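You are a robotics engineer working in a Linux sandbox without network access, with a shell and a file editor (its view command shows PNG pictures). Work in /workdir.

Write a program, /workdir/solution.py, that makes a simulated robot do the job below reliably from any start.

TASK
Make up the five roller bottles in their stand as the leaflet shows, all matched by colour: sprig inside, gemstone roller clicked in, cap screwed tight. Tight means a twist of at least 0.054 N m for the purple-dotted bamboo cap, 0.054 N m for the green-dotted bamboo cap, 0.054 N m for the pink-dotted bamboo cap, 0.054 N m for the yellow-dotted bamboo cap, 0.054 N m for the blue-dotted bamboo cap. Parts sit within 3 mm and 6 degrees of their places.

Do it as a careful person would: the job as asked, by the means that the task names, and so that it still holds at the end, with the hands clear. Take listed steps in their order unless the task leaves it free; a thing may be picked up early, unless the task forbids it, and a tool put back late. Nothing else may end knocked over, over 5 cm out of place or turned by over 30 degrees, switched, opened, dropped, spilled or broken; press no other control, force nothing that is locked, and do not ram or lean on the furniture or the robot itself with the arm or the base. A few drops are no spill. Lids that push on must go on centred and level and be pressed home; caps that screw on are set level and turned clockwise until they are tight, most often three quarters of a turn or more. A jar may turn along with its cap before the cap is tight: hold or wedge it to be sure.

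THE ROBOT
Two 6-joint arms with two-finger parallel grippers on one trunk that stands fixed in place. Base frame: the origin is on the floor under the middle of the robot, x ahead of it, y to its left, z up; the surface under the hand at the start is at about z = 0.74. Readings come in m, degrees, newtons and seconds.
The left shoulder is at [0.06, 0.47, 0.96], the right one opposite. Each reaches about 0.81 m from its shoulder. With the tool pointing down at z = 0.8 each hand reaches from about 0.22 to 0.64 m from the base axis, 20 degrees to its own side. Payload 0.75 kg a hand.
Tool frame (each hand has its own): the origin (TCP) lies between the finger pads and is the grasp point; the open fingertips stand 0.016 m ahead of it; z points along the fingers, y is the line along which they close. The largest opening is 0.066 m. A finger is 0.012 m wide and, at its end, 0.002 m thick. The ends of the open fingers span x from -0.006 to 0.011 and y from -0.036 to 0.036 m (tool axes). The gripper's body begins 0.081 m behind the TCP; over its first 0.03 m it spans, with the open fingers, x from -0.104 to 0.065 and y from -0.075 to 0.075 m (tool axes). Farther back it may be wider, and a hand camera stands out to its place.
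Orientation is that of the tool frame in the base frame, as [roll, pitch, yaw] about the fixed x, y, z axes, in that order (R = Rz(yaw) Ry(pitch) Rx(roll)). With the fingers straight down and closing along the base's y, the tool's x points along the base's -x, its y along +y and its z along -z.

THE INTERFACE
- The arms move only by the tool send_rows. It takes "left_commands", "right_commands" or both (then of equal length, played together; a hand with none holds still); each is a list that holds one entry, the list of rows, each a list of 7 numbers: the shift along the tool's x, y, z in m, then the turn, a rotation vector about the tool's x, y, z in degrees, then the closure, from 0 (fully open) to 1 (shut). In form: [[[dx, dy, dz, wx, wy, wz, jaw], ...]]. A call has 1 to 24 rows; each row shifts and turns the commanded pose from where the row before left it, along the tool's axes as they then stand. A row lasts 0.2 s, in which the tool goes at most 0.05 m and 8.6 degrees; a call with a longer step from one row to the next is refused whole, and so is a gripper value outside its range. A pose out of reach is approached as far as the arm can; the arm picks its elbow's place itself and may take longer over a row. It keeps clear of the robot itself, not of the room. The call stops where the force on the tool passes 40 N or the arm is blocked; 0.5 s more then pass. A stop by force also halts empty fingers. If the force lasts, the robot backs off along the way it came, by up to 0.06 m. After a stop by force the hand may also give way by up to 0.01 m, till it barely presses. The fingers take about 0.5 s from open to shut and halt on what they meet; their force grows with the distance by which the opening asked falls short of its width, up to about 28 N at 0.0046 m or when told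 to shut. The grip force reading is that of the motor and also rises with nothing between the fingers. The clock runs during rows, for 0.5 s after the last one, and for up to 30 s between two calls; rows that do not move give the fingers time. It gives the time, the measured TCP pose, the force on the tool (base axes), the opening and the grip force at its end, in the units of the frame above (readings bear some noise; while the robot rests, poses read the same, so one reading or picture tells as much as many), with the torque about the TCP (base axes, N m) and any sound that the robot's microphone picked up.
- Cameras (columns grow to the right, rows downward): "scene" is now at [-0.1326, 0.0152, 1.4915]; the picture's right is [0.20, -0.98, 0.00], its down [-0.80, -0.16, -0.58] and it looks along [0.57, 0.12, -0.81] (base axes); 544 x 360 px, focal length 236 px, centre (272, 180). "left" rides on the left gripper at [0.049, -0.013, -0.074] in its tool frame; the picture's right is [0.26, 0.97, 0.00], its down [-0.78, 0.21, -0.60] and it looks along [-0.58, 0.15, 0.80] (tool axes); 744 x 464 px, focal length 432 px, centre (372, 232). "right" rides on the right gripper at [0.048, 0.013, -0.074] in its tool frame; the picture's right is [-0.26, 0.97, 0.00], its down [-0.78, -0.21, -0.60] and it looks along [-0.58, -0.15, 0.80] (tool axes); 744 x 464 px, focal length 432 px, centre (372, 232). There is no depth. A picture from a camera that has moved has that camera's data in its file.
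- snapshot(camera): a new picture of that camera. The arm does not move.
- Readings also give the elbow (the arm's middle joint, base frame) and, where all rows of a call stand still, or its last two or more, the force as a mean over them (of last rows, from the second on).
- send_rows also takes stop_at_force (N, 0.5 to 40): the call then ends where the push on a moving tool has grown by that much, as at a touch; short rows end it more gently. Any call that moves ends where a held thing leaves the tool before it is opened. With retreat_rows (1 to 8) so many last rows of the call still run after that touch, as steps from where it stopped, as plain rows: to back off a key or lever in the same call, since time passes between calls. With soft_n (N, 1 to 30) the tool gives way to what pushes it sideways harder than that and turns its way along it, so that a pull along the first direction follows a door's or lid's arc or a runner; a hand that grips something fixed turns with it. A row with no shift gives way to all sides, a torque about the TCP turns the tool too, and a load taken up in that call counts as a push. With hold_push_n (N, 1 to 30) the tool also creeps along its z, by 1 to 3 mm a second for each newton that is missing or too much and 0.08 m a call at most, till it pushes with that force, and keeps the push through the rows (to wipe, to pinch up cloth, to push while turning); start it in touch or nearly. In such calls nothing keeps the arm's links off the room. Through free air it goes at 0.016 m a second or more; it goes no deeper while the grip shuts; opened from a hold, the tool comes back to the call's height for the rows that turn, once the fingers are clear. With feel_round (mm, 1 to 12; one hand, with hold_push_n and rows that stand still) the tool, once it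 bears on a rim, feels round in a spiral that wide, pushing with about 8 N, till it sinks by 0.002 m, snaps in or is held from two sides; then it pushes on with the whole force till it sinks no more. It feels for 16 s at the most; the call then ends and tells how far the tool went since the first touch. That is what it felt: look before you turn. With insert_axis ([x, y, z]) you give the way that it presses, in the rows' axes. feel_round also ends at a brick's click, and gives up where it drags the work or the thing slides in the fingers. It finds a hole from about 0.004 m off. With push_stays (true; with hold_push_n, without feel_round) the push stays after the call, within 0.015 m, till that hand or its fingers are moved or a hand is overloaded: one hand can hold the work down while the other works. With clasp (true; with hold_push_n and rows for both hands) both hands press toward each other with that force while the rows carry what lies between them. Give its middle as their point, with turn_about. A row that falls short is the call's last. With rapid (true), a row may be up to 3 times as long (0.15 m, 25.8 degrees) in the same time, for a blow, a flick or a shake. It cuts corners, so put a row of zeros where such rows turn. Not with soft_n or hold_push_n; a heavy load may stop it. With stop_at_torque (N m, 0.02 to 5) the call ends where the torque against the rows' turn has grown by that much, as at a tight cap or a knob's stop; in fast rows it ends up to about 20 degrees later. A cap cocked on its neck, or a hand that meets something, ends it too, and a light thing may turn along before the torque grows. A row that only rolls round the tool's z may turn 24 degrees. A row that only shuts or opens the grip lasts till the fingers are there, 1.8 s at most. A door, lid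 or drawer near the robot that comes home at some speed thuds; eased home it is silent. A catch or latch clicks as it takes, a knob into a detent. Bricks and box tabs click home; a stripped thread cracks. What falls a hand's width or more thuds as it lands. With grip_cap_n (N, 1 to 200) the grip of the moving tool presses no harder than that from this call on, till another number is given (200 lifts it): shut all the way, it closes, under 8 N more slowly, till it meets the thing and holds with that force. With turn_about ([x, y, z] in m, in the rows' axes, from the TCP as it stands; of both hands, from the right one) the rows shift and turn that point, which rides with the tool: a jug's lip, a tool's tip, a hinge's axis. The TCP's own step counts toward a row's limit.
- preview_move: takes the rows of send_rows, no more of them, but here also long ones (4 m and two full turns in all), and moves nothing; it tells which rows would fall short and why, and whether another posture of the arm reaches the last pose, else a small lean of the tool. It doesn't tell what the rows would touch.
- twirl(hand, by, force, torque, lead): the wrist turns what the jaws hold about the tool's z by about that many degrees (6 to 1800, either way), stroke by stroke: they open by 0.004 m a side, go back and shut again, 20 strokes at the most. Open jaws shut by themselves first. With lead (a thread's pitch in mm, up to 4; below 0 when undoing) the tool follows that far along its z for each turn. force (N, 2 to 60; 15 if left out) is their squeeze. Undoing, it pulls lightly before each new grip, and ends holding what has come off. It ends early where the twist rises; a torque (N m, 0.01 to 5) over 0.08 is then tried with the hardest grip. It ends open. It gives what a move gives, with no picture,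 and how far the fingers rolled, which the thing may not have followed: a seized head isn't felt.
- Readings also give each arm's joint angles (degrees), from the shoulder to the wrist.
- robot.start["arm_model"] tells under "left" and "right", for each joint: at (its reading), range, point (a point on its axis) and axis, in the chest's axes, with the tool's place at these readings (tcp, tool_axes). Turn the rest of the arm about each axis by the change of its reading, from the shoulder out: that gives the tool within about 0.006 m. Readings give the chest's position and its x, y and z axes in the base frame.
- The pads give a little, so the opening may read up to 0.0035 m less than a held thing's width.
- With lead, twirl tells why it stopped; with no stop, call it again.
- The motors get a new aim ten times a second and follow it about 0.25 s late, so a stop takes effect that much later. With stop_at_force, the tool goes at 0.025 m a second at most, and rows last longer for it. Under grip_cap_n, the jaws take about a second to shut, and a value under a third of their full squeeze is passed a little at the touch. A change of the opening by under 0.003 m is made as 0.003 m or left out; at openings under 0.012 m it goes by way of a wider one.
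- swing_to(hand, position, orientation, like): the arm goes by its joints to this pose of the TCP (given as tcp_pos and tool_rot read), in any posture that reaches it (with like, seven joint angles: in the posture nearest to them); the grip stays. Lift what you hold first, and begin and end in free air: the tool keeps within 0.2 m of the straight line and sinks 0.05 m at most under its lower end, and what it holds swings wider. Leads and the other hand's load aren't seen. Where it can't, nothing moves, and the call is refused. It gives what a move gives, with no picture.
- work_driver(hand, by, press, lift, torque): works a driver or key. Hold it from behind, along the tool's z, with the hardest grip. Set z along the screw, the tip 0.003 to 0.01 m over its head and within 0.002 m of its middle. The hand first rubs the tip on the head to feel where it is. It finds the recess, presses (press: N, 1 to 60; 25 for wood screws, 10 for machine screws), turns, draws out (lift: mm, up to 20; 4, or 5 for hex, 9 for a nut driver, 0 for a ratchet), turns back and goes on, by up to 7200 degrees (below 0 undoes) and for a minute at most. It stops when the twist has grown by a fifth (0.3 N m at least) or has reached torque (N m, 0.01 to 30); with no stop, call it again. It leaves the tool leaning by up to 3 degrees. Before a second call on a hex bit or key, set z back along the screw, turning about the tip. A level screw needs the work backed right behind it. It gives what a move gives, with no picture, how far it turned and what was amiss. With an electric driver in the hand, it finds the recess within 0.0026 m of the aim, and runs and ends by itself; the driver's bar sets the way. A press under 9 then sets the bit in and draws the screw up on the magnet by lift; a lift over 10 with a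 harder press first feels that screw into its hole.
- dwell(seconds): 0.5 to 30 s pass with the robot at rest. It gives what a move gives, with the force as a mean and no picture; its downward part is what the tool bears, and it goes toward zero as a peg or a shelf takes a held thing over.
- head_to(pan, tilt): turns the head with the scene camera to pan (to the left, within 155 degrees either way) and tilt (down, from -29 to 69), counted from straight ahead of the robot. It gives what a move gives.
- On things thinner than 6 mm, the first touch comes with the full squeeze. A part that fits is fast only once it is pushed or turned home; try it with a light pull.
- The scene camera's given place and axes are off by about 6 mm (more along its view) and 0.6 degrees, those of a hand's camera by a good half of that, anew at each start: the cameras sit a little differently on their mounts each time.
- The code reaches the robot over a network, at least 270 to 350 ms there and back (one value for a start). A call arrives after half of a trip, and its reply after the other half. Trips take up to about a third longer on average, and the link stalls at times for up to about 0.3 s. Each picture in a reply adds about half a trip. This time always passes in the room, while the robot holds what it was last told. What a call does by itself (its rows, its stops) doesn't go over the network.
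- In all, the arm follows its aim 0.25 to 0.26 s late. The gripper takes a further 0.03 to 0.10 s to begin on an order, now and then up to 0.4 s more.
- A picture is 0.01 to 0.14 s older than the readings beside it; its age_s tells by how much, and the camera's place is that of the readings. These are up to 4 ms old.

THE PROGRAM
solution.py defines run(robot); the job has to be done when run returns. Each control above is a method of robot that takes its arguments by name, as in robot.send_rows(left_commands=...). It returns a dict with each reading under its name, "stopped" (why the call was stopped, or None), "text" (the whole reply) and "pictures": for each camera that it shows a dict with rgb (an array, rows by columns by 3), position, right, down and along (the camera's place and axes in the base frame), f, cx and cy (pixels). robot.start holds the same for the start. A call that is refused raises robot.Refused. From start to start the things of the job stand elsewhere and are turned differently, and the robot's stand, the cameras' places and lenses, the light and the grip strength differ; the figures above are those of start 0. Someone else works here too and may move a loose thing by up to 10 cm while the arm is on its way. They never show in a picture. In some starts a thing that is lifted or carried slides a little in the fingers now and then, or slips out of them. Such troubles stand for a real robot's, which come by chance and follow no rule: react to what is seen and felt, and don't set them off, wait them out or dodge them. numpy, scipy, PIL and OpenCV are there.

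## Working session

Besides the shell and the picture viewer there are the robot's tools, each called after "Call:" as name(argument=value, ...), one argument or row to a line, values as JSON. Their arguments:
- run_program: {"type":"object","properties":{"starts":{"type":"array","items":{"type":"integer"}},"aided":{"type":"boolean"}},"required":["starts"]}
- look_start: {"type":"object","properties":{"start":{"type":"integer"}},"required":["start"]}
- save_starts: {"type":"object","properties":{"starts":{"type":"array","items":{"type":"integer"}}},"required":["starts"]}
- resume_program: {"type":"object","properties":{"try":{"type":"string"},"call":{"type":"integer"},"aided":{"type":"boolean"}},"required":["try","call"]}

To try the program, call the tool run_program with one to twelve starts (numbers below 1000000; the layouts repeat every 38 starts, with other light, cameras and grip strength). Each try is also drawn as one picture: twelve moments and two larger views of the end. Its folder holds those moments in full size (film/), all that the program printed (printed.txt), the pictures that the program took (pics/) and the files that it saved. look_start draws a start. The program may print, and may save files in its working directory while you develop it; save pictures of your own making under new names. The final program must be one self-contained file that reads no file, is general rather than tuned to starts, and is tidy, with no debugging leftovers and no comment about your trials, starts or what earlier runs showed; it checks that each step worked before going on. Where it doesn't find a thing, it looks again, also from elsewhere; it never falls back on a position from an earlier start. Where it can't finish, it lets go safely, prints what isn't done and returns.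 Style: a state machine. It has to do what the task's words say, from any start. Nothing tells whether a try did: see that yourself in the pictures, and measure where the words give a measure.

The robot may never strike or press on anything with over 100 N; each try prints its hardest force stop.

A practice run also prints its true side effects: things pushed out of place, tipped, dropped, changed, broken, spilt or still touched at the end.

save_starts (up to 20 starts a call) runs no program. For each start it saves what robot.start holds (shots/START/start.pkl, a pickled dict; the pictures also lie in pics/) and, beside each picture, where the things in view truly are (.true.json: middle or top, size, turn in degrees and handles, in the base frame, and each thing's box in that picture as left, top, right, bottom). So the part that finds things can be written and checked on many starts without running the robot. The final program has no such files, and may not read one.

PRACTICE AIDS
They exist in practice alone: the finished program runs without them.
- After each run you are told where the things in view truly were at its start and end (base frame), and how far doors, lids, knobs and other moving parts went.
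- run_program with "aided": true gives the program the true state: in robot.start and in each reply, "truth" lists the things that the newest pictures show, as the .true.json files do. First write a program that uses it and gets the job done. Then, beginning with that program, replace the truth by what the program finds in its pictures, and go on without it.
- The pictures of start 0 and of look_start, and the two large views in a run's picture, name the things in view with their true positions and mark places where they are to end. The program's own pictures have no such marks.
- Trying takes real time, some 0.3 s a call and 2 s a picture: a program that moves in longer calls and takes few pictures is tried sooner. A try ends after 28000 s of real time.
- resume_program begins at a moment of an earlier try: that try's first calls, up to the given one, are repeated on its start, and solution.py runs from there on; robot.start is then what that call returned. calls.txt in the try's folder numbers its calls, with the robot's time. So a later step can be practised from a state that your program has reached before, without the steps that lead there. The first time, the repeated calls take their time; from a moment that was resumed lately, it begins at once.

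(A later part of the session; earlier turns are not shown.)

Call:
run_program(
  starts=[0,2,3,4,5,6,7,8,9,10],
  aided=true,
)

```text
start 0: the program ran to its end; ended at 3769 s after 2007 calls; force stops 0; side effects: none; picture: runs/031_start0/film.png
truly, at the start (base frame, m): lavender roller bottle middle [0.364, 0.353, 0.784], turned 82.0 degrees; rosemary roller bottle middle [0.614, 0.228, 0.784], turned 82.0 degrees; heather roller bottle middle [0.529, 0.145, 0.793], turned 61.0 degrees; goldenrod roller bottle middle [0.408, 0.192, 0.793], turned 128.0 degrees; goldenrod sprig middle [0.35, 0.265, 0.78], turned -90.0 degrees; cornflower roller bottle middle [0.561, 0.19, 0.793], turned 174.0 degrees; amethyst roller ball middle [0.594, -0.289, 0.747], turned -38.0 degrees; purple-dotted bamboo cap middle [0.482, -0.181, 0.761], turned -63.0 degrees; green-dotted bamboo cap middle [0.492, -0.277, 0.761], turned 45.0 degrees; pink-dotted bamboo cap middle [0.408, -0.273, 0.761], turned -25.0 degrees; yellow-dotted bamboo cap middle [0.547, -0.211, 0.761], turned 98.0 degrees; blue-dotted bamboo cap middle [0.39, -0.175, 0.761], turned -153.0 degrees; roller bottle stand middle [0.465, -0.015, 0.763], turned -90.0 degrees; blue work board middle [0.425, -0.015, 0.753], turned -90.0 degrees; candle cup middle [0.53, 0.445, 0.766], turned -90.0 degrees; candle cup middle [0.61, 0.445, 0.766], turned -90.0 degrees
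truly, at the end (base frame, m): lavender roller bottle middle [0.472, 0.075, 0.799], turned 68.0 degrees; lavender sprig middle [0.472, 0.074, 0.789], turned -101.0 degrees; rosemary roller bottle middle [0.471, 0.029, 0.799], turned 159.0 degrees; rosemary sprig middle [0.471, 0.029, 0.789], turned -87.0 degrees; heather roller bottle middle [0.468, -0.017, 0.799], turned -51.0 degrees; goldenrod roller bottle middle [0.468, -0.064, 0.799], turned 132.0 degrees; cornflower roller bottle middle [0.466, -0.109, 0.799], turned -88.0 degrees; purple-dotted bamboo cap middle [0.472, 0.075, 0.847], turned 136.0 degrees; green-dotted bamboo cap middle [0.471, 0.029, 0.846], turned 132.0 degrees; pink-dotted bamboo cap middle [0.468, -0.017, 0.846], turned -79.0 degrees; yellow-dotted bamboo cap middle [0.468, -0.064, 0.847], turned 135.0 degrees; blue-dotted bamboo cap middle [0.466, -0.109, 0.846], turned 56.0 degrees; candle cup middle [0.53, 0.445, 0.766], turned -90.0 degrees; cream candle middle [0.52, 0.598, 0.799], turned -90.0 degrees; drip dish middle [0.53, 0.52, 0.756], turned -90.0 degrees; green candle middle [0.52, 0.643, 0.799], turned -90.0 degrees
insert (blue roller): it doesn't go in
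screw (pink cap): the cap isn't tight
screw (blue cap): the cap isn't tight

start 2: the program ran to its end; ended at 4248 s after 2318 calls; force stops 0; side effects: none; picture: runs/031_start2/film.png
truly, at the start (base frame, m): lavender roller bottle middle [0.344, 0.287, 0.793], turned 69.0 degrees; lavender sprig middle [0.3, 0.279, 0.78], turned -90.0 degrees; rosemary roller bottle middle [0.475, 0.414, 0.752], turned -180.0 degrees; rosemary sprig middle [0.3, 0.171, 0.78], turned -90.0 degrees; heather roller bottle middle [0.475, 0.137, 0.793], turned 163.0 degrees; heather sprig middle [0.3, 0.243, 0.78], turned -90.0 degrees; goldenrod roller bottle middle [0.412, 0.244, 0.793], turned -1.0 degrees; goldenrod sprig middle [0.3, 0.315, 0.78], turned -90.0 degrees; cornflower roller bottle middle [0.485, 0.297, 0.793], turned -61.0 degrees; cornflower sprig middle [0.3, 0.207, 0.78], turned -90.0 degrees; amethyst roller ball middle [0.291, 0.134, 0.756], turned -152.0 degrees; purple-dotted bamboo cap middle [0.436, -0.143, 0.76], turned 73.0 degrees; jade roller ball middle [0.499, -0.214, 0.756], turned 13.0 degrees; green-dotted bamboo cap middle [0.501, -0.282, 0.76], turned -34.0 degrees; rose quartz roller ball middle [0.531, -0.106, 0.747], turned 107.0 degrees; pink-dotted bamboo cap middle [0.395, -0.215, 0.764], turned -90.0 degrees
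truly, at the end (base frame, m): lavender roller bottle middle [0.418, 0.128, 0.799], turned -41.0 degrees; lavender sprig middle [0.419, 0.128, 0.79], turned 139.0 degrees; rosemary roller bottle middle [0.417, 0.081, 0.799], turned 71.0 degrees; rosemary sprig middle [0.419, 0.08, 0.79], turned -49.0 degrees; heather roller bottle middle [0.416, 0.035, 0.799], turned -81.0 degrees; heather sprig middle [0.416, 0.034, 0.789], turned 133.0 degrees; goldenrod roller bottle middle [0.415, -0.011, 0.799], turned 5.0 degrees; cornflower roller bottle middle [0.414, -0.057, 0.799], turned 30.0 degrees; purple-dotted bamboo cap middle [0.418, 0.128, 0.847], turned -6.0 degrees; green-dotted bamboo cap middle [0.417, 0.081, 0.847], turned -23.0 degrees; pink-dotted bamboo cap middle [0.416, 0.035, 0.847], turned 86.0 degrees; yellow-dotted bamboo cap middle [0.415, -0.011, 0.846], turned -44.0 degrees; blue-dotted bamboo cap middle [0.414, -0.057, 0.847], turned 161.0 degrees; candle cup middle [0.48, 0.495, 0.766], turned -90.0 degrees; drip dish middle [0.48, 0.57, 0.756], turned -90.0 degrees; cream candle middle [0.47, 0.648, 0.799], turned -90.0 degrees
insert (blue bottle): stopped in row 5 (left hand): the held thing left the tool; the commanded pose is now the measured one
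insert (yellow roller): it doesn't go in
screw (yellow cap): the cap isn't tight
screw (yellow cap): the cap isn't tight

start 3: the program ran to its end; ended at 3727 s after 2124 calls; force stops 0; side effects: none; picture: runs/031_start3/film.png
truly, at the start (base frame, m): lavender roller bottle middle [0.442, 0.253, 0.793], turned 170.0 degrees; lavender sprig middle [0.4, 0.179, 0.78], turned -90.0 degrees; rosemary roller bottle middle [0.559, 0.224, 0.793], turned -109.0 degrees; rosemary sprig middle [0.4, 0.071, 0.78], turned -90.0 degrees; heather roller bottle middle [0.607, 0.097, 0.793], turned 148.0 degrees; heather sprig middle [0.4, 0.143, 0.78], turned -90.0 degrees; goldenrod roller bottle middle [0.443, 0.119, 0.793], turned -111.0 degrees; goldenrod sprig middle [0.4, 0.215, 0.78], turned -90.0 degrees; cornflower roller bottle middle [0.598, 0.144, 0.793], turned -45.0 degrees; cornflower sprig middle [0.4, 0.107, 0.78], turned -90.0 degrees; amethyst roller ball middle [0.314, -0.097, 0.747], turned -166.0 degrees; purple-dotted bamboo cap middle [0.58, -0.22, 0.76], turned 27.0 degrees; jade roller ball middle [0.321, -0.03, 0.747], turned 111.0 degrees; green-dotted bamboo cap middle [0.552, -0.322, 0.761], turned 6.0 degrees; rose quartz roller ball middle [0.662, -0.306, 0.747], turned -45.0 degrees; pink-dotted bamboo cap middle [0.501, -0.358, 0.761], turned -59.0 degrees
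truly, at the end (base frame, m): lavender roller bottle middle [0.514, 0.03, 0.799], turned 132.0 degrees; lavender sprig middle [0.514, 0.03, 0.789], turned -84.0 degrees; rosemary roller bottle middle [0.514, -0.016, 0.799], turned -176.0 degrees; rosemary sprig middle [0.514, -0.016, 0.789], turned 176.0 degrees; heather roller bottle middle [0.514, -0.062, 0.799], turned -19.0 degrees; heather sprig middle [0.514, -0.062, 0.789], turned 25.0 degrees; goldenrod roller bottle middle [0.513, -0.108, 0.799], turned -148.0 degrees; goldenrod sprig middle [0.515, -0.109, 0.79], turned -106.0 degrees; cornflower roller bottle middle [0.513, -0.153, 0.799], turned -179.0 degrees; cornflower sprig middle [0.512, -0.153, 0.789], turned 154.0 degrees; purple-dotted bamboo cap middle [0.514, 0.03, 0.846], turned 180.0 degrees; green-dotted bamboo cap middle [0.514, -0.016, 0.846], turned -119.0 degrees; pink-dotted bamboo cap middle [0.514, -0.062, 0.846], turned -108.0 degrees; yellow-dotted bamboo cap middle [0.513, -0.108, 0.847], turned 11.0 degrees; blue-dotted bamboo cap middle [0.513, -0.153, 0.847], turned -15.0 degrees; cream candle middle [0.57, 0.548, 0.799], turned -90.0 degrees
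insert (purple cap): the arm didn't get where it was sent
screw (blue cap): the cap isn't tight

start 4: the program ran to its end; ended at 4286 s after 2612 calls; force stops 0; side effects: none; picture: runs/031_start4/film.png
truly, at the start (base frame, m): lavender roller bottle middle [0.426, 0.357, 0.793], turned -15.0 degrees; lavender sprig middle [0.35, 0.329, 0.78], turned -90.0 degrees; rosemary roller bottle middle [0.539, 0.39, 0.793], turned 92.0 degrees; heather roller bottle middle [0.538, 0.262, 0.793], turned 115.0 degrees; goldenrod roller bottle middle [0.44, 0.275, 0.793], turned -77.0 degrees; goldenrod sprig middle [0.35, 0.365, 0.78], turned -90.0 degrees; cornflower roller bottle middle [0.505, 0.318, 0.793], turned 101.0 degrees; amethyst roller ball middle [0.546, -0.175, 0.756], turned 65.0 degrees; purple-dotted bamboo cap middle [0.552, -0.063, 0.76], turned 65.0 degrees; jade roller ball middle [0.357, -0.256, 0.747], turned -90.0 degrees; green-dotted bamboo cap middle [0.543, -0.279, 0.752], turned -91.0 degrees; pink-dotted bamboo cap middle [0.404, -0.22, 0.761], turned -14.0 degrees; citrine roller ball middle [0.4, 0.128, 0.756], turned 103.0 degrees; yellow-dotted bamboo cap middle [0.5, -0.132, 0.761], turned 108.0 degrees; blue-dotted bamboo cap middle [0.47, -0.073, 0.761], turned -130.0 degrees; roller bottle stand middle [0.465, 0.085, 0.763], turned -90.0 degrees
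truly, at the end (base frame, m): lavender roller bottle middle [0.47, 0.234, 0.799], turned 87.0 degrees; cornflower roller bottle middle [0.472, 0.051, 0.799], turned 135.0 degrees; purple-dotted bamboo cap middle [0.315, 0.015, 0.761], turned -21.0 degrees; green-dotted bamboo cap middle [0.471, 0.187, 0.846], turned 136.0 degrees; pink-dotted bamboo cap middle [0.471, 0.141, 0.847], turned -91.0 degrees; yellow-dotted bamboo cap middle [0.472, 0.096, 0.846], turned 94.0 degrees; blue-dotted bamboo cap middle [0.472, 0.051, 0.847], turned 25.0 degrees; blue work board middle [0.425, 0.085, 0.753], turned -90.0 degrees; roller bottle stand middle [0.466, 0.142, 0.763], turned -89.0 degrees; roller bottle leaflet middle [0.71, 0.087, 0.873], turned -94.0 degrees
insert (yellow sprig): it doesn't go in
insert (pink roller): out of reach
insert (pink roller): out of reach
insert (purple cap): it doesn't go in
insert (purple cap): it doesn't go in
insert (purple cap): it doesn't go in
insert (purple cap): it doesn't go in
insert (purple cap): it doesn't go in
insert (purple cap): it doesn't go in
insert (purple cap): it doesn't go in
insert (purple cap): it doesn't go in
set_down (purple cap): stopped in row 15 (left hand): the arm was blocked; the commanded pose is now the measured one

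start 5: the program ran to its end; ended at 4003 s after 2299 calls; force stops 0; side effects: rb sprig2 broken; rb sprig4 broken; picture: runs/031_start5/film.png
truly, at the start (base frame, m): lavender roller bottle middle [0.528, 0.321, 0.793], turned -93.0 degrees; lavender sprig middle [0.4, 0.279, 0.78], turned -90.0 degrees; rosemary roller bottle middle [0.611, 0.305, 0.793], turned -12.0 degrees; rosemary sprig middle [0.4, 0.171, 0.78], turned -90.0 degrees; heather roller bottle middle [0.608, 0.176, 0.793], turned 22.0 degrees; heather sprig middle [0.4, 0.243, 0.78], turned -90.0 degrees; goldenrod roller bottle middle [0.465, 0.199, 0.793], turned -110.0 degrees; goldenrod sprig middle [0.4, 0.315, 0.78], turned -90.0 degrees; cornflower roller bottle middle [0.611, 0.228, 0.793], turned -162.0 degrees; cornflower sprig middle [0.4, 0.207, 0.78], turned -90.0 degrees; amethyst roller ball middle [0.447, -0.184, 0.756], turned 169.0 degrees; purple-dotted bamboo cap middle [0.612, -0.123, 0.76], turned -113.0 degrees; jade roller ball middle [0.405, -0.325, 0.747], turned -70.0 degrees; green-dotted bamboo cap middle [0.585, -0.231, 0.761], turned -56.0 degrees; rose quartz roller ball middle [0.529, 0.188, 0.756], turned 77.0 degrees; pink-dotted bamboo cap middle [0.455, -0.232, 0.761], turned 95.0 degrees
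truly, at the end (base frame, m): rosemary roller bottle middle [0.517, 0.087, 0.799], turned -79.0 degrees; rosemary sprig middle [0.515, 0.086, 0.79], turned 94.0 degrees; heather roller bottle middle [0.518, 0.041, 0.799], turned 66.0 degrees; heather sprig middle [0.517, 0.04, 0.789], turned -137.0 degrees; goldenrod roller bottle middle [0.517, -0.005, 0.799], turned 116.0 degrees; cornflower roller bottle middle [0.516, -0.051, 0.799], turned 60.0 degrees; purple-dotted bamboo cap middle [0.518, 0.133, 0.846], turned -178.0 degrees; green-dotted bamboo cap middle [0.517, 0.087, 0.846], turned -74.0 degrees; pink-dotted bamboo cap middle [0.518, 0.041, 0.846], turned 111.0 degrees; yellow-dotted bamboo cap middle [0.517, -0.005, 0.851], turned -138.0 degrees; blue-dotted bamboo cap middle [0.516, -0.051, 0.846], turned -100.0 degrees; candle cup middle [0.58, 0.495, 0.766], turned -90.0 degrees; cream candle middle [0.57, 0.648, 0.799], turned -90.0 degrees; drip dish middle [0.58, 0.57, 0.756], turned -90.0 degrees
insert (blue sprig): the arm didn't get where it was sent
insert (blue sprig): it doesn't go in
screw (purple cap): the cap isn't tight
Not done, yellow: cap not in place

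start 6: the program ran to its end; ended at 4292 s after 2609 calls; force stops 0; side effects: rb sprig3 broken; picture: runs/031_start6/film.png
truly, at the start (base frame, m): lavender roller bottle middle [0.385, 0.274, 0.793], turned -144.0 degrees; lavender sprig middle [0.35, 0.229, 0.78], turned -90.0 degrees; rosemary roller bottle middle [0.496, 0.287, 0.793], turned 131.0 degrees; rosemary sprig middle [0.35, 0.121, 0.78], turned -90.0 degrees; heather roller bottle middle [0.546, 0.135, 0.793], turned -1.0 degrees; heather sprig middle [0.35, 0.193, 0.78], turned -90.0 degrees; goldenrod roller bottle middle [0.455, 0.156, 0.793], turned 101.0 degrees; goldenrod sprig middle [0.35, 0.265, 0.78], turned -90.0 degrees; cornflower roller bottle middle [0.52, 0.205, 0.793], turned -66.0 degrees; cornflower sprig middle [0.35, 0.157, 0.78], turned -90.0 degrees; amethyst roller ball middle [0.344, 0.081, 0.756], turned -124.0 degrees; purple-dotted bamboo cap middle [0.522, -0.19, 0.76], turned -13.0 degrees; jade roller ball middle [0.473, -0.323, 0.756], turned 149.0 degrees; green-dotted bamboo cap middle [0.604, -0.361, 0.752], turned 159.0 degrees; rose quartz roller ball middle [0.409, -0.038, 0.756], turned -162.0 degrees; pink-dotted bamboo cap middle [0.419, -0.288, 0.761], turned -33.0 degrees
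truly, at the end (base frame, m): lavender roller bottle middle [0.47, 0.077, 0.799], turned -34.0 degrees; rosemary roller bottle middle [0.471, 0.032, 0.799], turned -128.0 degrees; rosemary sprig middle [0.472, 0.034, 0.79], turned 36.0 degrees; heather roller bottle middle [0.471, -0.015, 0.799], turned -15.0 degrees; heather sprig middle [0.471, -0.015, 0.789], turned -110.0 degrees; goldenrod roller bottle middle [0.471, -0.06, 0.799], turned -162.0 degrees; cornflower roller bottle middle [0.471, -0.105, 0.799], turned -11.0 degrees; purple-dotted bamboo cap middle [0.522, -0.19, 0.761], turned -13.0 degrees; jade roller ball middle [0.471, 0.032, 0.846], turned 170.0 degrees; green-dotted bamboo cap middle [0.494, -0.294, 0.76], turned -174.0 degrees; pink-dotted bamboo cap middle [0.42, -0.288, 0.761], turned -33.0 degrees; yellow-dotted bamboo cap middle [0.541, -0.279, 0.761], turned 174.0 degrees; blue-dotted bamboo cap middle [0.463, -0.265, 0.761], turned 69.0 degrees; roller bottle stand middle [0.465, -0.014, 0.763], turned -90.0 degrees; blue work board middle [0.425, -0.015, 0.753], turned -90.0 degrees; candle cup middle [0.53, 0.445, 0.766], turned -90.0 degrees
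insert (pink roller): the arm didn't get where it was sent
insert (pink roller): the arm didn't get where it was sent
insert (pink roller): the arm didn't get where it was sent

start 7: the program ran to its end; ended at 4206 s after 2410 calls; force stops 0; side effects: none; picture: runs/031_start7/film.png
truly, at the start (base frame, m): lavender roller bottle middle [0.483, 0.424, 0.793], turned 63.0 degrees; lavender sprig middle [0.4, 0.379, 0.78], turned -90.0 degrees; rosemary roller bottle middle [0.535, 0.407, 0.793], turned 84.0 degrees; rosemary sprig middle [0.4, 0.271, 0.78], turned -90.0 degrees; heather roller bottle middle [0.575, 0.231, 0.793], turned -2.0 degrees; heather sprig middle [0.4, 0.343, 0.78], turned -90.0 degrees; goldenrod roller bottle middle [0.461, 0.339, 0.793], turned -35.0 degrees; goldenrod sprig middle [0.4, 0.415, 0.78], turned -90.0 degrees; cornflower roller bottle middle [0.57, 0.355, 0.793], turned -66.0 degrees; cornflower sprig middle [0.4, 0.307, 0.78], turned -90.0 degrees; purple-dotted bamboo cap middle [0.552, -0.046, 0.76], turned -3.0 degrees; green-dotted bamboo cap middle [0.549, -0.121, 0.761], turned 98.0 degrees; pink-dotted bamboo cap middle [0.495, -0.115, 0.764], turned -90.0 degrees; citrine roller ball middle [0.629, -0.197, 0.747], turned 46.0 degrees; yellow-dotted bamboo cap middle [0.593, -0.095, 0.761], turned 153.0 degrees; blue-dotted bamboo cap middle [0.451, -0.05, 0.761], turned -129.0 degrees
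truly, at the end (base frame, m): lavender roller bottle middle [0.519, 0.233, 0.799], turned 131.0 degrees; lavender sprig middle [0.519, 0.233, 0.789], turned -21.0 degrees; rosemary roller bottle middle [0.518, 0.188, 0.799], turned 153.0 degrees; rosemary sprig middle [0.518, 0.185, 0.79], turned 9.0 degrees; heather roller bottle middle [0.517, 0.142, 0.799], turned -53.0 degrees; goldenrod roller bottle middle [0.516, 0.095, 0.799], turned -91.0 degrees; cornflower roller bottle middle [0.514, 0.049, 0.799], turned 129.0 degrees; purple-dotted bamboo cap middle [0.519, 0.233, 0.847], turned -162.0 degrees; green-dotted bamboo cap middle [0.518, 0.188, 0.847], turned -149.0 degrees; pink-dotted bamboo cap middle [0.517, 0.142, 0.847], turned -2.0 degrees; yellow-dotted bamboo cap middle [0.516, 0.095, 0.846], turned 122.0 degrees; blue-dotted bamboo cap middle [0.514, 0.049, 0.847], turned -90.0 degrees; candle cup middle [0.58, 0.595, 0.766], turned -90.0 degrees
screw (yellow cap): the cap isn't tight
screw (yellow cap): the cap isn't tight
screw (yellow cap): the cap isn't tight
screw (yellow cap): the cap isn't tight
screw (yellow cap): the cap isn't tight
screw (yellow cap): the cap isn't tight
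screw (yellow cap): the cap isn't tight
screw (yellow cap): the cap isn't tight
Not done, yellow: cap not known to be tight

start 8: the program ran to its end; ended at 1264 s after 530 calls; force stops 1, the hardest at 40 N; side effects: none; picture: runs/031_start8/film.png
truly, at the start (base frame, m): lavender roller bottle middle [0.502, 0.33, 0.793], turned 62.0 degrees; lavender sprig middle [0.4, 0.279, 0.78], turned -90.0 degrees; rosemary roller bottle middle [0.552, 0.339, 0.793], turned 3.0 degrees; rosemary sprig middle [0.4, 0.171, 0.78], turned -90.0 degrees; heather roller bottle middle [0.56, 0.2, 0.793], turned -88.0 degrees; heather sprig middle [0.4, 0.243, 0.78], turned -90.0 degrees; goldenrod roller bottle middle [0.443, 0.192, 0.793], turned 46.0 degrees; goldenrod sprig middle [0.4, 0.315, 0.78], turned -90.0 degrees; cornflower roller bottle middle [0.606, 0.235, 0.793], turned -177.0 degrees; cornflower sprig middle [0.4, 0.207, 0.78], turned -90.0 degrees; purple-dotted bamboo cap middle [0.603, -0.127, 0.76], turned 60.0 degrees; jade roller ball middle [0.351, -0.149, 0.756], turned 112.0 degrees; green-dotted bamboo cap middle [0.609, -0.233, 0.76], turned 73.0 degrees; pink-dotted bamboo cap middle [0.439, -0.254, 0.761], turned 80.0 degrees; citrine roller ball middle [0.302, -0.268, 0.747], turned 172.0 degrees; yellow-dotted bamboo cap middle [0.545, -0.149, 0.761], turned 84.0 degrees
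truly, at the end (base frame, m): lavender roller bottle middle [0.502, 0.33, 0.793], turned 63.0 degrees; lavender sprig middle [0.4, 0.279, 0.78], turned -90.0 degrees; rosemary roller bottle middle [0.599, 0.327, 0.76], turned 78.0 degrees; rosemary sprig middle [0.4, 0.171, 0.78], turned -90.0 degrees; heather roller bottle middle [0.609, 0.176, 0.76], turned -107.0 degrees; heather sprig middle [0.4, 0.243, 0.78], turned -90.0 degrees; goldenrod roller bottle middle [0.443, 0.192, 0.793], turned 46.0 degrees; goldenrod sprig middle [0.4, 0.315, 0.78], turned -90.0 degrees; cornflower roller bottle middle [0.606, 0.235, 0.793], turned -176.0 degrees; cornflower sprig middle [0.4, 0.207, 0.78], turned -90.0 degrees; purple-dotted bamboo cap middle [0.602, -0.127, 0.76], turned 60.0 degrees; green-dotted bamboo cap middle [0.609, -0.233, 0.76], turned 73.0 degrees; rose quartz roller ball middle [0.52, -0.295, 0.747], turned -116.0 degrees; pink-dotted bamboo cap middle [0.439, -0.254, 0.761], turned 80.0 degrees; yellow-dotted bamboo cap middle [0.545, -0.149, 0.761], turned 84.0 degrees; blue-dotted bamboo cap middle [0.458, -0.131, 0.761], turned -60.0 degrees
survey (None): too little of the board's grid showed
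pick (blue bottle): the fingers closed on something else
pick (green bottle): stopped in row 9 (left hand): the force on the tool passed its limit at 40 N (the readings are from after the stop); the commanded pose is now the measured one
pick (blue bottle): the fingers closed on something else
survey (green bottle): the stand doesn't show
Not done, purple: bottle, sprig, roller, cap not in place
Not done, green: bottle, sprig, roller, cap not in place
Not done, pink: bottle, sprig, roller, cap not in place
Not done, yellow: bottle, sprig, roller, cap not in place
Not done, blue: bottle, sprig, roller, cap not in place

start 9: the program ran to its end; ended at 3096 s after 1870 calls; force stops 0; side effects: none; picture: runs/031_start9/film.png
truly, at the start (base frame, m): lavender roller bottle middle [0.389, 0.427, 0.793], turned 5.0 degrees; rosemary roller bottle middle [0.432, 0.513, 0.751], turned 180.0 degrees; heather roller bottle middle [0.485, 0.261, 0.793], turned 4.0 degrees; goldenrod roller bottle middle [0.381, 0.305, 0.793], turned 40.0 degrees; cornflower roller bottle middle [0.498, 0.335, 0.793], turned 66.0 degrees; amethyst roller ball middle [0.41, -0.009, 0.756], turned 41.0 degrees; purple-dotted bamboo cap middle [0.481, -0.055, 0.761], turned 94.0 degrees; green-dotted bamboo cap middle [0.474, -0.209, 0.755], turned -112.0 degrees; rose quartz roller ball middle [0.541, -0.017, 0.747], turned -28.0 degrees; pink-dotted bamboo cap middle [0.396, -0.148, 0.761], turned -44.0 degrees; yellow-dotted bamboo cap middle [0.453, -0.134, 0.761], turned -12.0 degrees; lapis roller ball middle [0.558, -0.15, 0.747], turned 25.0 degrees; blue-dotted bamboo cap middle [0.406, -0.095, 0.761], turned -14.0 degrees; roller bottle stand middle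 [0.415, 0.135, 0.763], turned -90.0 degrees; blue work board middle [0.375, 0.135, 0.753], turned -90.0 degrees; candle cup middle [0.48, 0.595, 0.766], turned -90.0 degrees
truly, at the end (base frame, m): lavender roller bottle middle [0.42, 0.229, 0.799], turned 85.0 degrees; lavender sprig middle [0.422, 0.23, 0.79], turned 118.0 degrees; rosemary roller bottle middle [0.42, 0.183, 0.799], turned 73.0 degrees; rosemary sprig middle [0.419, 0.182, 0.789], turned 172.0 degrees; heather roller bottle middle [0.42, 0.137, 0.799], turned 100.0 degrees; heather sprig middle [0.421, 0.136, 0.79], turned 121.0 degrees; purple-dotted bamboo cap middle [0.42, 0.229, 0.846], turned -64.0 degrees; green-dotted bamboo cap middle [0.42, 0.183, 0.847], turned 79.0 degrees; pink-dotted bamboo cap middle [0.42, 0.137, 0.847], turned -13.0 degrees; yellow-dotted bamboo cap middle [0.42, 0.09, 0.846], turned 147.0 degrees; blue-dotted bamboo cap middle [0.419, 0.045, 0.847], turned 43.0 degrees; candle cup middle [0.48, 0.595, 0.766], turned -90.0 degrees; candle cup middle [0.56, 0.595, 0.766], turned -90.0 degrees; drip dish middle [0.48, 0.67, 0.756], turned -90.0 degrees; roller bottle stand middle [0.415, 0.137, 0.763], turned -90.0 degrees
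insert (pink sprig): it doesn't go in
pick (purple roller): it isn't where it was

start 10: the program ran to its end; ended at 4663 s after 2535 calls; force stops 0; side effects: none; picture: runs/031_start10/film.png
truly, at the start (base frame, m): lavender roller bottle middle [0.462, 0.314, 0.793], turned 164.0 degrees; rosemary roller bottle middle [0.582, 0.405, 0.752], turned -178.0 degrees; heather roller bottle middle [0.61, 0.154, 0.793], turned 153.0 degrees; goldenrod roller bottle middle [0.483, 0.202, 0.793], turned 109.0 degrees; cornflower roller bottle middle [0.57, 0.255, 0.793], turned -66.0 degrees; amethyst roller ball middle [0.375, -0.016, 0.756], turned -141.0 degrees; purple-dotted bamboo cap middle [0.56, -0.13, 0.764], turned -90.0 degrees; jade roller ball middle [0.375, -0.268, 0.756], turned -150.0 degrees; green-dotted bamboo cap middle [0.57, -0.304, 0.751], turned -105.0 degrees; rose quartz roller ball middle [0.3, -0.145, 0.747], turned -127.0 degrees; pink-dotted bamboo cap middle [0.458, -0.195, 0.761], turned 25.0 degrees; yellow-dotted bamboo cap middle [0.605, -0.149, 0.76], turned -56.0 degrees; blue-dotted bamboo cap middle [0.487, -0.115, 0.761], turned -6.0 degrees; blue work board middle [0.475, 0.035, 0.753], turned -90.0 degrees; roller bottle stand middle [0.515, 0.035, 0.763], turned -90.0 degrees; candle cup middle [0.58, 0.495, 0.766], turned -90.0 degrees
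truly, at the end (base frame, m): lavender roller bottle middle [0.521, 0.13, 0.799], turned 122.0 degrees; lavender sprig middle [0.521, 0.131, 0.789], turned -38.0 degrees; rosemary roller bottle middle [0.519, 0.083, 0.799], turned -30.0 degrees; rosemary sprig middle [0.518, 0.083, 0.789], turned -50.0 degrees; heather roller bottle middle [0.517, 0.037, 0.799], turned -139.0 degrees; heather sprig middle [0.517, 0.037, 0.789], turned -144.0 degrees; goldenrod roller bottle middle [0.515, -0.009, 0.799], turned -144.0 degrees; goldenrod sprig middle [0.516, -0.009, 0.789], turned -40.0 degrees; cornflower roller bottle middle [0.514, -0.055, 0.799], turned -147.0 degrees; purple-dotted bamboo cap middle [0.521, 0.13, 0.846], turned 101.0 degrees; green-dotted bamboo cap middle [0.519, 0.083, 0.846], turned -111.0 degrees; pink-dotted bamboo cap middle [0.517, 0.037, 0.846], turned 84.0 degrees; yellow-dotted bamboo cap middle [0.515, -0.009, 0.846], turned -57.0 degrees; blue-dotted bamboo cap middle [0.514, -0.055, 0.847], turned -104.0 degrees; candle cup middle [0.58, 0.495, 0.766], turned -90.0 degrees; cream candle middle [0.57, 0.648, 0.799], turned -90.0 degrees
pick (purple roller): it isn't where it was
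screw (pink cap): the cap isn't tight
insert (green cap): the arm didn't get where it was sent
set_down (green cap): out of reach
pick (purple cap): the fingers didn't get round the part
screw (purple cap): the cap isn't tight
```

```bash
cd /workdir && for s in 0 2 3 4 5 6 7 9 10; do echo "== $s"; grep -h "MOVED\|TROUBLE\|TEXT\|END\|BUDGET" runs/031_start$s/log.txt | grep -v "heard: snap" | cut -c1-170 | grep -v "MOVED.*\(stand\|dotted\|roller bottle\).*xx" | head -24; done
```

```text
== 0
6  MOVED candle cup since 6 [105.0 460.0 17.0] -> [185.0 460.0 17.0] 0
11  MOVED candle cup since 6 [185.0 460.0 17.0] -> [105.0 460.0 17.0] 0
11  MOVED candle cup since 11 [105.0 460.0 17.0] -> [185.0 460.0 17.0] 0
12  MOVED candle cup since 11 [185.0 460.0 17.0] -> [105.0 460.0 17.0] 0
12  MOVED candle cup since 12 [105.0 460.0 17.0] -> [185.0 460.0 17.0] 0
21  MOVED candle cup since 12 [185.0 460.0 17.0] -> [105.0 460.0 17.0] 0
27  MOVED candle cup since 27 [105.0 460.0 17.0] -> [185.0 460.0 17.0] 0
28  MOVED candle cup since 27 [185.0 460.0 17.0] -> [105.0 460.0 17.0] 0
28  MOVED candle cup since 28 [105.0 460.0 17.0] -> [185.0 460.0 17.0] 0
29  MOVED candle cup since 28 [185.0 460.0 17.0] -> [105.0 460.0 17.0] 0
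29  MOVED candle cup since 29 [105.0 460.0 17.0] -> [185.0 460.0 17.0] 0
29  MOVED candle cup since 29 [185.0 460.0 17.0] -> [265.0 460.0 17.0] 0
30  MOVED candle cup since 29 [265.0 460.0 17.0] -> [105.0 460.0 17.0] 0
30  MOVED candle cup since 30 [105.0 460.0 17.0] -> [185.0 460.0 17.0] 0
57  MOVED candle cup since 30 [185.0 460.0 17.0] -> [105.0 460.0 17.0] 0
68  MOVED candle cup since 68 [105.0 460.0 17.0] -> [185.0 460.0 17.0] 0
69  MOVED candle cup since 68 [185.0 460.0 17.0] -> [105.0 460.0 17.0] 0
69  MOVED candle cup since 69 [105.0 460.0 17.0] -> [185.0 460.0 17.0] 0
70  MOVED candle cup since 69 [185.0 460.0 17.0] -> [105.0 460.0 17.0] 0
70  MOVED candle cup since 70 [105.0 460.0 17.0] -> [185.0 460.0 17.0] 0
70  MOVED candle cup since 70 [185.0 460.0 17.0] -> [265.0 460.0 17.0] 0
71  MOVED candle cup since 70 [265.0 460.0 17.0] -> [105.0 460.0 17.0] 0
71  MOVED candle cup since 71 [105.0 460.0 17.0] -> [185.0 460.0 17.0] 0
71  MOVED candle cup since 71 [185.0 460.0 17.0] -> [265.0 460.0 17.0] 0
== 2
11  MOVED candle cup since 11 [105.0 460.0 17.0] -> [185.0 460.0 17.0] 0
27  MOVED candle cup since 11 [185.0 460.0 17.0] -> [105.0 460.0 17.0] 0
69  MOVED candle cup since 69 [105.0 460.0 17.0] -> [185.0 460.0 17.0] 0
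70  MOVED candle cup since 69 [185.0 460.0 17.0] -> [105.0 460.0 17.0] 0
70  MOVED candle cup since 70 [105.0 460.0 17.0] -> [185.0 460.0 17.0] 0
71  MOVED candle cup since 70 [185.0 460.0 17.0] -> [105.0 460.0 17.0] 0
71  MOVED candle cup since 71 [105.0 460.0 17.0] -> [185.0 460.0 17.0] 0
80  MOVED candle cup since 71 [185.0 460.0 17.0] -> [105.0 460.0 17.0] 0
83  TROUBLE stopped in row 5 (left hand): the held thing left the tool; the commanded pose is now the measured one | w 0.0 [110.7 264.5 201.2] [  15.9   34.6   64.1   13.
93  MOVED candle cup since 93 [105.0 460.0 17.0] -> [185.0 460.0 17.0] 0
94  MOVED candle cup since 93 [185.0 460.0 17.0] -> [105.0 460.0 17.0] 0
109  MOVED candle cup since 109 [105.0 460.0 17.0] -> [185.0 460.0 17.0] 0
110  MOVED candle cup since 109 [185.0 460.0 17.0] -> [105.0 460.0 17.0] 0
110  MOVED candle cup since 110 [105.0 460.0 17.0] -> [185.0 460.0 17.0] 0
243  MOVED candle cup since 110 [185.0 460.0 17.0] -> [105.0 460.0 17.0] 0
243  MOVED candle cup since 243 [105.0 460.0 17.0] -> [185.0 460.0 17.0] 0
244  MOVED candle cup since 243 [185.0 460.0 17.0] -> [105.0 460.0 17.0] 0
244  MOVED candle cup since 244 [105.0 460.0 17.0] -> [185.0 460.0 17.0] 0
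245  MOVED candle cup since 244 [185.0 460.0 17.0] -> [105.0 460.0 17.0] 0
245  MOVED candle cup since 245 [105.0 460.0 17.0] -> [185.0 460.0 17.0] 0
246  MOVED candle cup since 245 [185.0 460.0 17.0] -> [105.0 460.0 17.0] 0
246  MOVED candle cup since 246 [105.0 460.0 17.0] -> [185.0 460.0 17.0] 0
247  MOVED candle cup since 246 [185.0 460.0 17.0] -> [105.0 460.0 17.0] 0
247  MOVED candle cup since 247 [105.0 460.0 17.0] -> [185.0 460.0 17.0] 0
== 3
198  MOVED candle cup since 198 [105.0 460.0 17.0] -> [185.0 460.0 17.0] 0
199  MOVED candle cup since 198 [185.0 460.0 17.0] -> [105.0 460.0 17.0] 0
199  MOVED candle cup since 199 [105.0 460.0 17.0] -> [185.0 460.0 17.0] 0
200  MOVED candle cup since 199 [185.0 460.0 17.0] -> [105.0 460.0 17.0] 0
200  MOVED candle cup since 200 [105.0 460.0 17.0] -> [185.0 460.0 17.0] 0
201  MOVED candle cup since 200 [185.0 460.0 17.0] -> [105.0 460.0 17.0] 0
243  MOVED candle cup since 243 [105.0 460.0 17.0] -> [185.0 460.0 17.0] 0
243  MOVED candle cup since 243 [185.0 460.0 17.0] -> [265.0 460.0 17.0] 0
243  MOVED drip dish since 243 [105.0 535.0 7.0] -> [190.0 535.0 7.0] 0
244  MOVED candle cup since 243 [265.0 460.0 17.0] -> [105.0 460.0 17.0] 0
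244  MOVED candle cup since 244 [105.0 460.0 17.0] -> [185.0 460.0 17.0] 0
244  MOVED drip dish since 243 [190.0 535.0 7.0] -> [105.0 535.0 7.0] 0
244  MOVED candle cup since 244 [185.0 460.0 17.0] -> [265.0 460.0 17.0] 0
244  MOVED drip dish since 244 [105.0 535.0 7.0] -> [190.0 535.0 7.0] 0
245  MOVED candle cup since 244 [265.0 460.0 17.0] -> [105.0 460.0 17.0] 0
245  MOVED candle cup since 245 [105.0 460.0 17.0] -> [185.0 460.0 17.0] 0
245  MOVED drip dish since 244 [190.0 535.0 7.0] -> [105.0 535.0 7.0] 0
245  MOVED candle cup since 245 [185.0 460.0 17.0] -> [265.0 460.0 17.0] 0
245  MOVED drip dish since 245 [105.0 535.0 7.0] -> [190.0 535.0 7.0] 0
246  MOVED candle cup since 245 [265.0 460.0 17.0] -> [105.0 460.0 17.0] 0
246  MOVED candle cup since 246 [105.0 460.0 17.0] -> [185.0 460.0 17.0] 0
246  MOVED drip dish since 245 [190.0 535.0 7.0] -> [105.0 535.0 7.0] 0
246  MOVED candle cup since 246 [185.0 460.0 17.0] -> [265.0 460.0 17.0] 0
246  MOVED drip dish since 246 [105.0 535.0 7.0] -> [190.0 535.0 7.0] 0
== 4
27  MOVED candle cup since 27 [105.0 460.0 17.0] -> [185.0 460.0 17.0] 0
28  MOVED candle cup since 27 [185.0 460.0 17.0] -> [105.0 460.0 17.0] 0
70  MOVED candle cup since 70 [105.0 460.0 17.0] -> [185.0 460.0 17.0] 0
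79  MOVED candle cup since 70 [185.0 460.0 17.0] -> [105.0 460.0 17.0] 0
205  MOVED candle cup since 205 [105.0 460.0 17.0] -> [185.0 460.0 17.0] 0
206  MOVED candle cup since 205 [185.0 460.0 17.0] -> [105.0 460.0 17.0] 0
206  MOVED candle cup since 206 [105.0 460.0 17.0] -> [185.0 460.0 17.0] 0
207  MOVED candle cup since 206 [185.0 460.0 17.0] -> [105.0 460.0 17.0] 0
207  MOVED candle cup since 207 [105.0 460.0 17.0] -> [185.0 460.0 17.0] 0
208  MOVED candle cup since 207 [185.0 460.0 17.0] -> [105.0 460.0 17.0] 0
208  MOVED candle cup since 208 [105.0 460.0 17.0] -> [185.0 460.0 17.0] 0
209  MOVED candle cup since 208 [185.0 460.0 17.0] -> [105.0 460.0 17.0] 0
209  MOVED candle cup since 209 [105.0 460.0 17.0] -> [185.0 460.0 17.0] 0
210  MOVED candle cup since 209 [185.0 460.0 17.0] -> [105.0 460.0 17.0] 0
210  MOVED candle cup since 210 [105.0 460.0 17.0] -> [185.0 460.0 17.0] 0
211  MOVED candle cup since 210 [185.0 460.0 17.0] -> [105.0 460.0 17.0] 0
211  MOVED candle cup since 211 [105.0 460.0 17.0] -> [185.0 460.0 17.0] 0
212  MOVED candle cup since 211 [185.0 460.0 17.0] -> [105.0 460.0 17.0] 0
212  MOVED candle cup since 212 [105.0 460.0 17.0] -> [185.0 460.0 17.0] 0
213  MOVED candle cup since 212 [185.0 460.0 17.0] -> [105.0 460.0 17.0] 0
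213  MOVED candle cup since 213 [105.0 460.0 17.0] -> [185.0 460.0 17.0] 0
214  MOVED candle cup since 213 [185.0 460.0 17.0] -> [105.0 460.0 17.0] 0
214  MOVED candle cup since 214 [105.0 460.0 17.0] -> [185.0 460.0 17.0] 0
215  MOVED candle cup since 214 [185.0 460.0 17.0] -> [105.0 460.0 17.0] 0
== 5
114  MOVED candle cup since 114 [105.0 460.0 17.0] -> [185.0 460.0 17.0] 0
164  MOVED candle cup since 114 [185.0 460.0 17.0] -> [105.0 460.0 17.0] 0
206  MOVED candle cup since 206 [105.0 460.0 17.0] -> [185.0 460.0 17.0] 0
207  MOVED candle cup since 206 [185.0 460.0 17.0] -> [105.0 460.0 17.0] 0
207  MOVED candle cup since 207 [105.0 460.0 17.0] -> [185.0 460.0 17.0] 0
208  MOVED candle cup since 207 [185.0 460.0 17.0] -> [105.0 460.0 17.0] 0
208  MOVED candle cup since 208 [105.0 460.0 17.0] -> [185.0 460.0 17.0] 0
209  MOVED candle cup since 208 [185.0 460.0 17.0] -> [105.0 460.0 17.0] 0
209  MOVED candle cup since 209 [105.0 460.0 17.0] -> [185.0 460.0 17.0] 0
209  MOVED candle cup since 209 [185.0 460.0 17.0] -> [265.0 460.0 17.0] 0
210  MOVED candle cup since 209 [265.0 460.0 17.0] -> [105.0 460.0 17.0] 0
210  MOVED candle cup since 210 [105.0 460.0 17.0] -> [185.0 460.0 17.0] 0
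210  MOVED candle cup since 210 [185.0 460.0 17.0] -> [265.0 460.0 17.0] 0
211  MOVED candle cup since 210 [265.0 460.0 17.0] -> [105.0 460.0 17.0] 0
211  MOVED candle cup since 211 [105.0 460.0 17.0] -> [185.0 460.0 17.0] 0
211  MOVED candle cup since 211 [185.0 460.0 17.0] -> [265.0 460.0 17.0] 0
212  MOVED candle cup since 211 [265.0 460.0 17.0] -> [105.0 460.0 17.0] 0
212  MOVED candle cup since 212 [105.0 460.0 17.0] -> [185.0 460.0 17.0] 0
212  MOVED candle cup since 212 [185.0 460.0 17.0] -> [265.0 460.0 17.0] 0
213  MOVED candle cup since 212 [265.0 460.0 17.0] -> [105.0 460.0 17.0] 0
213  MOVED candle cup since 213 [105.0 460.0 17.0] -> [185.0 460.0 17.0] 0
213  MOVED candle cup since 213 [185.0 460.0 17.0] -> [265.0 460.0 17.0] 0
214  MOVED candle cup since 213 [265.0 460.0 17.0] -> [105.0 460.0 17.0] 0
214  MOVED candle cup since 214 [105.0 460.0 17.0] -> [185.0 460.0 17.0] 0
== 6
71  MOVED candle cup since 71 [105.0 460.0 17.0] -> [185.0 460.0 17.0] 0
72  MOVED candle cup since 71 [185.0 460.0 17.0] -> [105.0 460.0 17.0] 0
72  MOVED candle cup since 72 [105.0 460.0 17.0] -> [185.0 460.0 17.0] 0
114  MOVED candle cup since 72 [185.0 460.0 17.0] -> [105.0 460.0 17.0] 0
165  MOVED candle cup since 165 [105.0 460.0 17.0] -> [185.0 460.0 17.0] 0
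166  MOVED candle cup since 165 [185.0 460.0 17.0] -> [105.0 460.0 17.0] 0
166  MOVED candle cup since 166 [105.0 460.0 17.0] -> [185.0 460.0 17.0] 0
167  MOVED candle cup since 166 [185.0 460.0 17.0] -> [105.0 460.0 17.0] 0
167  MOVED candle cup since 167 [105.0 460.0 17.0] -> [185.0 460.0 17.0] 0
168  MOVED candle cup since 167 [185.0 460.0 17.0] -> [105.0 460.0 17.0] 0
168  MOVED candle cup since 168 [105.0 460.0 17.0] -> [185.0 460.0 17.0] 0
169  MOVED candle cup since 168 [185.0 460.0 17.0] -> [105.0 460.0 17.0] 0
169  MOVED candle cup since 169 [105.0 460.0 17.0] -> [185.0 460.0 17.0] 0
170  MOVED candle cup since 169 [185.0 460.0 17.0] -> [105.0 460.0 17.0] 0
170  MOVED candle cup since 170 [105.0 460.0 17.0] -> [185.0 460.0 17.0] 0
171  MOVED candle cup since 170 [185.0 460.0 17.0] -> [105.0 460.0 17.0] 0
171  MOVED candle cup since 171 [105.0 460.0 17.0] -> [185.0 460.0 17.0] 0
172  MOVED candle cup since 171 [185.0 460.0 17.0] -> [105.0 460.0 17.0] 0
172  MOVED candle cup since 172 [105.0 460.0 17.0] -> [185.0 460.0 17.0] 0
173  MOVED candle cup since 172 [185.0 460.0 17.0] -> [105.0 460.0 17.0] 0
173  MOVED candle cup since 173 [105.0 460.0 17.0] -> [185.0 460.0 17.0] 0
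174  MOVED candle cup since 173 [185.0 460.0 17.0] -> [105.0 460.0 17.0] 0
174  MOVED candle cup since 174 [105.0 460.0 17.0] -> [185.0 460.0 17.0] 0
175  MOVED candle cup since 174 [185.0 460.0 17.0] -> [105.0 460.0 17.0] 0
== 7
11  MOVED candle cup since 11 [105.0 460.0 17.0] -> [185.0 460.0 17.0] 0
12  MOVED candle cup since 11 [185.0 460.0 17.0] -> [105.0 460.0 17.0] 0
12  MOVED candle cup since 12 [105.0 460.0 17.0] -> [185.0 460.0 17.0] 0
13  MOVED candle cup since 12 [185.0 460.0 17.0] -> [105.0 460.0 17.0] 0
27  MOVED candle cup since 27 [105.0 460.0 17.0] -> [185.0 460.0 17.0] 0
28  MOVED candle cup since 27 [185.0 460.0 17.0] -> [105.0 460.0 17.0] 0
28  MOVED candle cup since 28 [105.0 460.0 17.0] -> [185.0 460.0 17.0] 0
29  MOVED candle cup since 28 [185.0 460.0 17.0] -> [105.0 460.0 17.0] 0
29  MOVED candle cup since 29 [105.0 460.0 17.0] -> [185.0 460.0 17.0] 0
29  MOVED candle cup since 29 [185.0 460.0 17.0] -> [265.0 460.0 17.0] 0
30  MOVED candle cup since 29 [265.0 460.0 17.0] -> [105.0 460.0 17.0] 0
30  MOVED candle cup since 30 [105.0 460.0 17.0] -> [185.0 460.0 17.0] 0
68  MOVED candle cup since 30 [185.0 460.0 17.0] -> [105.0 460.0 17.0] 0
196  MOVED candle cup since 196 [105.0 460.0 17.0] -> [185.0 460.0 17.0] 0
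197  MOVED candle cup since 196 [185.0 460.0 17.0] -> [105.0 460.0 17.0] 0
197  MOVED candle cup since 197 [105.0 460.0 17.0] -> [185.0 460.0 17.0] 0
198  MOVED candle cup since 197 [185.0 460.0 17.0] -> [105.0 460.0 17.0] 0
198  MOVED candle cup since 198 [105.0 460.0 17.0] -> [185.0 460.0 17.0] 0
237  MOVED candle cup since 198 [185.0 460.0 17.0] -> [105.0 460.0 17.0] 0
775  MOVED candle cup since 775 [105.0 460.0 17.0] -> [185.0 460.0 17.0] 0
776  MOVED candle cup since 775 [185.0 460.0 17.0] -> [105.0 460.0 17.0] 0
786  MOVED candle cup since 786 [105.0 460.0 17.0] -> [185.0 460.0 17.0] 0
787  MOVED candle cup since 786 [185.0 460.0 17.0] -> [105.0 460.0 17.0] 0
787  MOVED candle cup since 787 [105.0 460.0 17.0] -> [185.0 460.0 17.0] 0
== 9
5  MOVED candle cup since 4 [185.0 460.0 17.0] -> [105.0 460.0 17.0] 0
5  MOVED candle cup since 5 [105.0 460.0 17.0] -> [185.0 460.0 17.0] 0
11  MOVED candle cup since 5 [185.0 460.0 17.0] -> [105.0 460.0 17.0] 0
26  MOVED candle cup since 26 [105.0 460.0 17.0] -> [185.0 460.0 17.0] 0
28  MOVED candle cup since 26 [185.0 460.0 17.0] -> [105.0 460.0 17.0] 0
195  MOVED candle cup since 195 [105.0 460.0 17.0] -> [185.0 460.0 17.0] 0
196  MOVED candle cup since 195 [185.0 460.0 17.0] -> [105.0 460.0 17.0] 0
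196  MOVED candle cup since 196 [105.0 460.0 17.0] -> [185.0 460.0 17.0] 0
197  MOVED candle cup since 196 [185.0 460.0 17.0] -> [105.0 460.0 17.0] 0
197  MOVED candle cup since 197 [105.0 460.0 17.0] -> [185.0 460.0 17.0] 0
198  MOVED candle cup since 197 [185.0 460.0 17.0] -> [105.0 460.0 17.0] 0
198  MOVED candle cup since 198 [105.0 460.0 17.0] -> [185.0 460.0 17.0] 0
199  MOVED candle cup since 198 [185.0 460.0 17.0] -> [105.0 460.0 17.0] 0
199  MOVED candle cup since 199 [105.0 460.0 17.0] -> [185.0 460.0 17.0] 0
200  MOVED candle cup since 199 [185.0 460.0 17.0] -> [105.0 460.0 17.0] 0
200  MOVED candle cup since 200 [105.0 460.0 17.0] -> [185.0 460.0 17.0] 0
201  MOVED candle cup since 200 [185.0 460.0 17.0] -> [105.0 460.0 17.0] 0
201  MOVED candle cup since 201 [105.0 460.0 17.0] -> [185.0 460.0 17.0] 0
202  MOVED candle cup since 201 [185.0 460.0 17.0] -> [105.0 460.0 17.0] 0
202  MOVED candle cup since 202 [105.0 460.0 17.0] -> [185.0 460.0 17.0] 0
203  MOVED candle cup since 202 [185.0 460.0 17.0] -> [105.0 460.0 17.0] 0
203  MOVED candle cup since 203 [105.0 460.0 17.0] -> [185.0 460.0 17.0] 0
204  MOVED candle cup since 203 [185.0 460.0 17.0] -> [105.0 460.0 17.0] 0
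204  MOVED candle cup since 204 [105.0 460.0 17.0] -> [185.0 460.0 17.0] 0
== 10
11  MOVED candle cup since 11 [105.0 460.0 17.0] -> [185.0 460.0 17.0] 0
12  MOVED candle cup since 11 [185.0 460.0 17.0] -> [105.0 460.0 17.0] 0
12  MOVED candle cup since 12 [105.0 460.0 17.0] -> [185.0 460.0 17.0] 0
21  MOVED candle cup since 12 [185.0 460.0 17.0] -> [105.0 460.0 17.0] 0
27  MOVED candle cup since 27 [105.0 460.0 17.0] -> [185.0 460.0 17.0] 0
28  MOVED candle cup since 27 [185.0 460.0 17.0] -> [105.0 460.0 17.0] 0
29  MOVED candle cup since 29 [105.0 460.0 17.0] -> [185.0 460.0 17.0] 0
30  MOVED candle cup since 29 [185.0 460.0 17.0] -> [105.0 460.0 17.0] 0
30  MOVED candle cup since 30 [105.0 460.0 17.0] -> [185.0 460.0 17.0] 0
67  MOVED candle cup since 30 [185.0 460.0 17.0] -> [105.0 460.0 17.0] 0
67  MOVED candle cup since 67 [105.0 460.0 17.0] -> [185.0 460.0 17.0] 0
68  MOVED candle cup since 67 [185.0 460.0 17.0] -> [105.0 460.0 17.0] 0
68  MOVED candle cup since 68 [105.0 460.0 17.0] -> [185.0 460.0 17.0] 0
69  MOVED candle cup since 68 [185.0 460.0 17.0] -> [105.0 460.0 17.0] 0
69  MOVED candle cup since 69 [105.0 460.0 17.0] -> [185.0 460.0 17.0] 0
70  MOVED candle cup since 69 [185.0 460.0 17.0] -> [105.0 460.0 17.0] 0
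70  MOVED candle cup since 70 [105.0 460.0 17.0] -> [185.0 460.0 17.0] 0
70  MOVED candle cup since 70 [185.0 460.0 17.0] -> [265.0 460.0 17.0] 0
71  MOVED candle cup since 70 [265.0 460.0 17.0] -> [105.0 460.0 17.0] 0
71  MOVED candle cup since 71 [105.0 460.0 17.0] -> [185.0 460.0 17.0] 0
71  MOVED candle cup since 71 [185.0 460.0 17.0] -> [265.0 460.0 17.0] 0
72  MOVED candle cup since 71 [265.0 460.0 17.0] -> [105.0 460.0 17.0] 0
112  MOVED candle cup since 112 [105.0 460.0 17.0] -> [185.0 460.0 17.0] 0
113  MOVED candle cup since 112 [185.0 460.0 17.0] -> [105.0 460.0 17.0] 0
```

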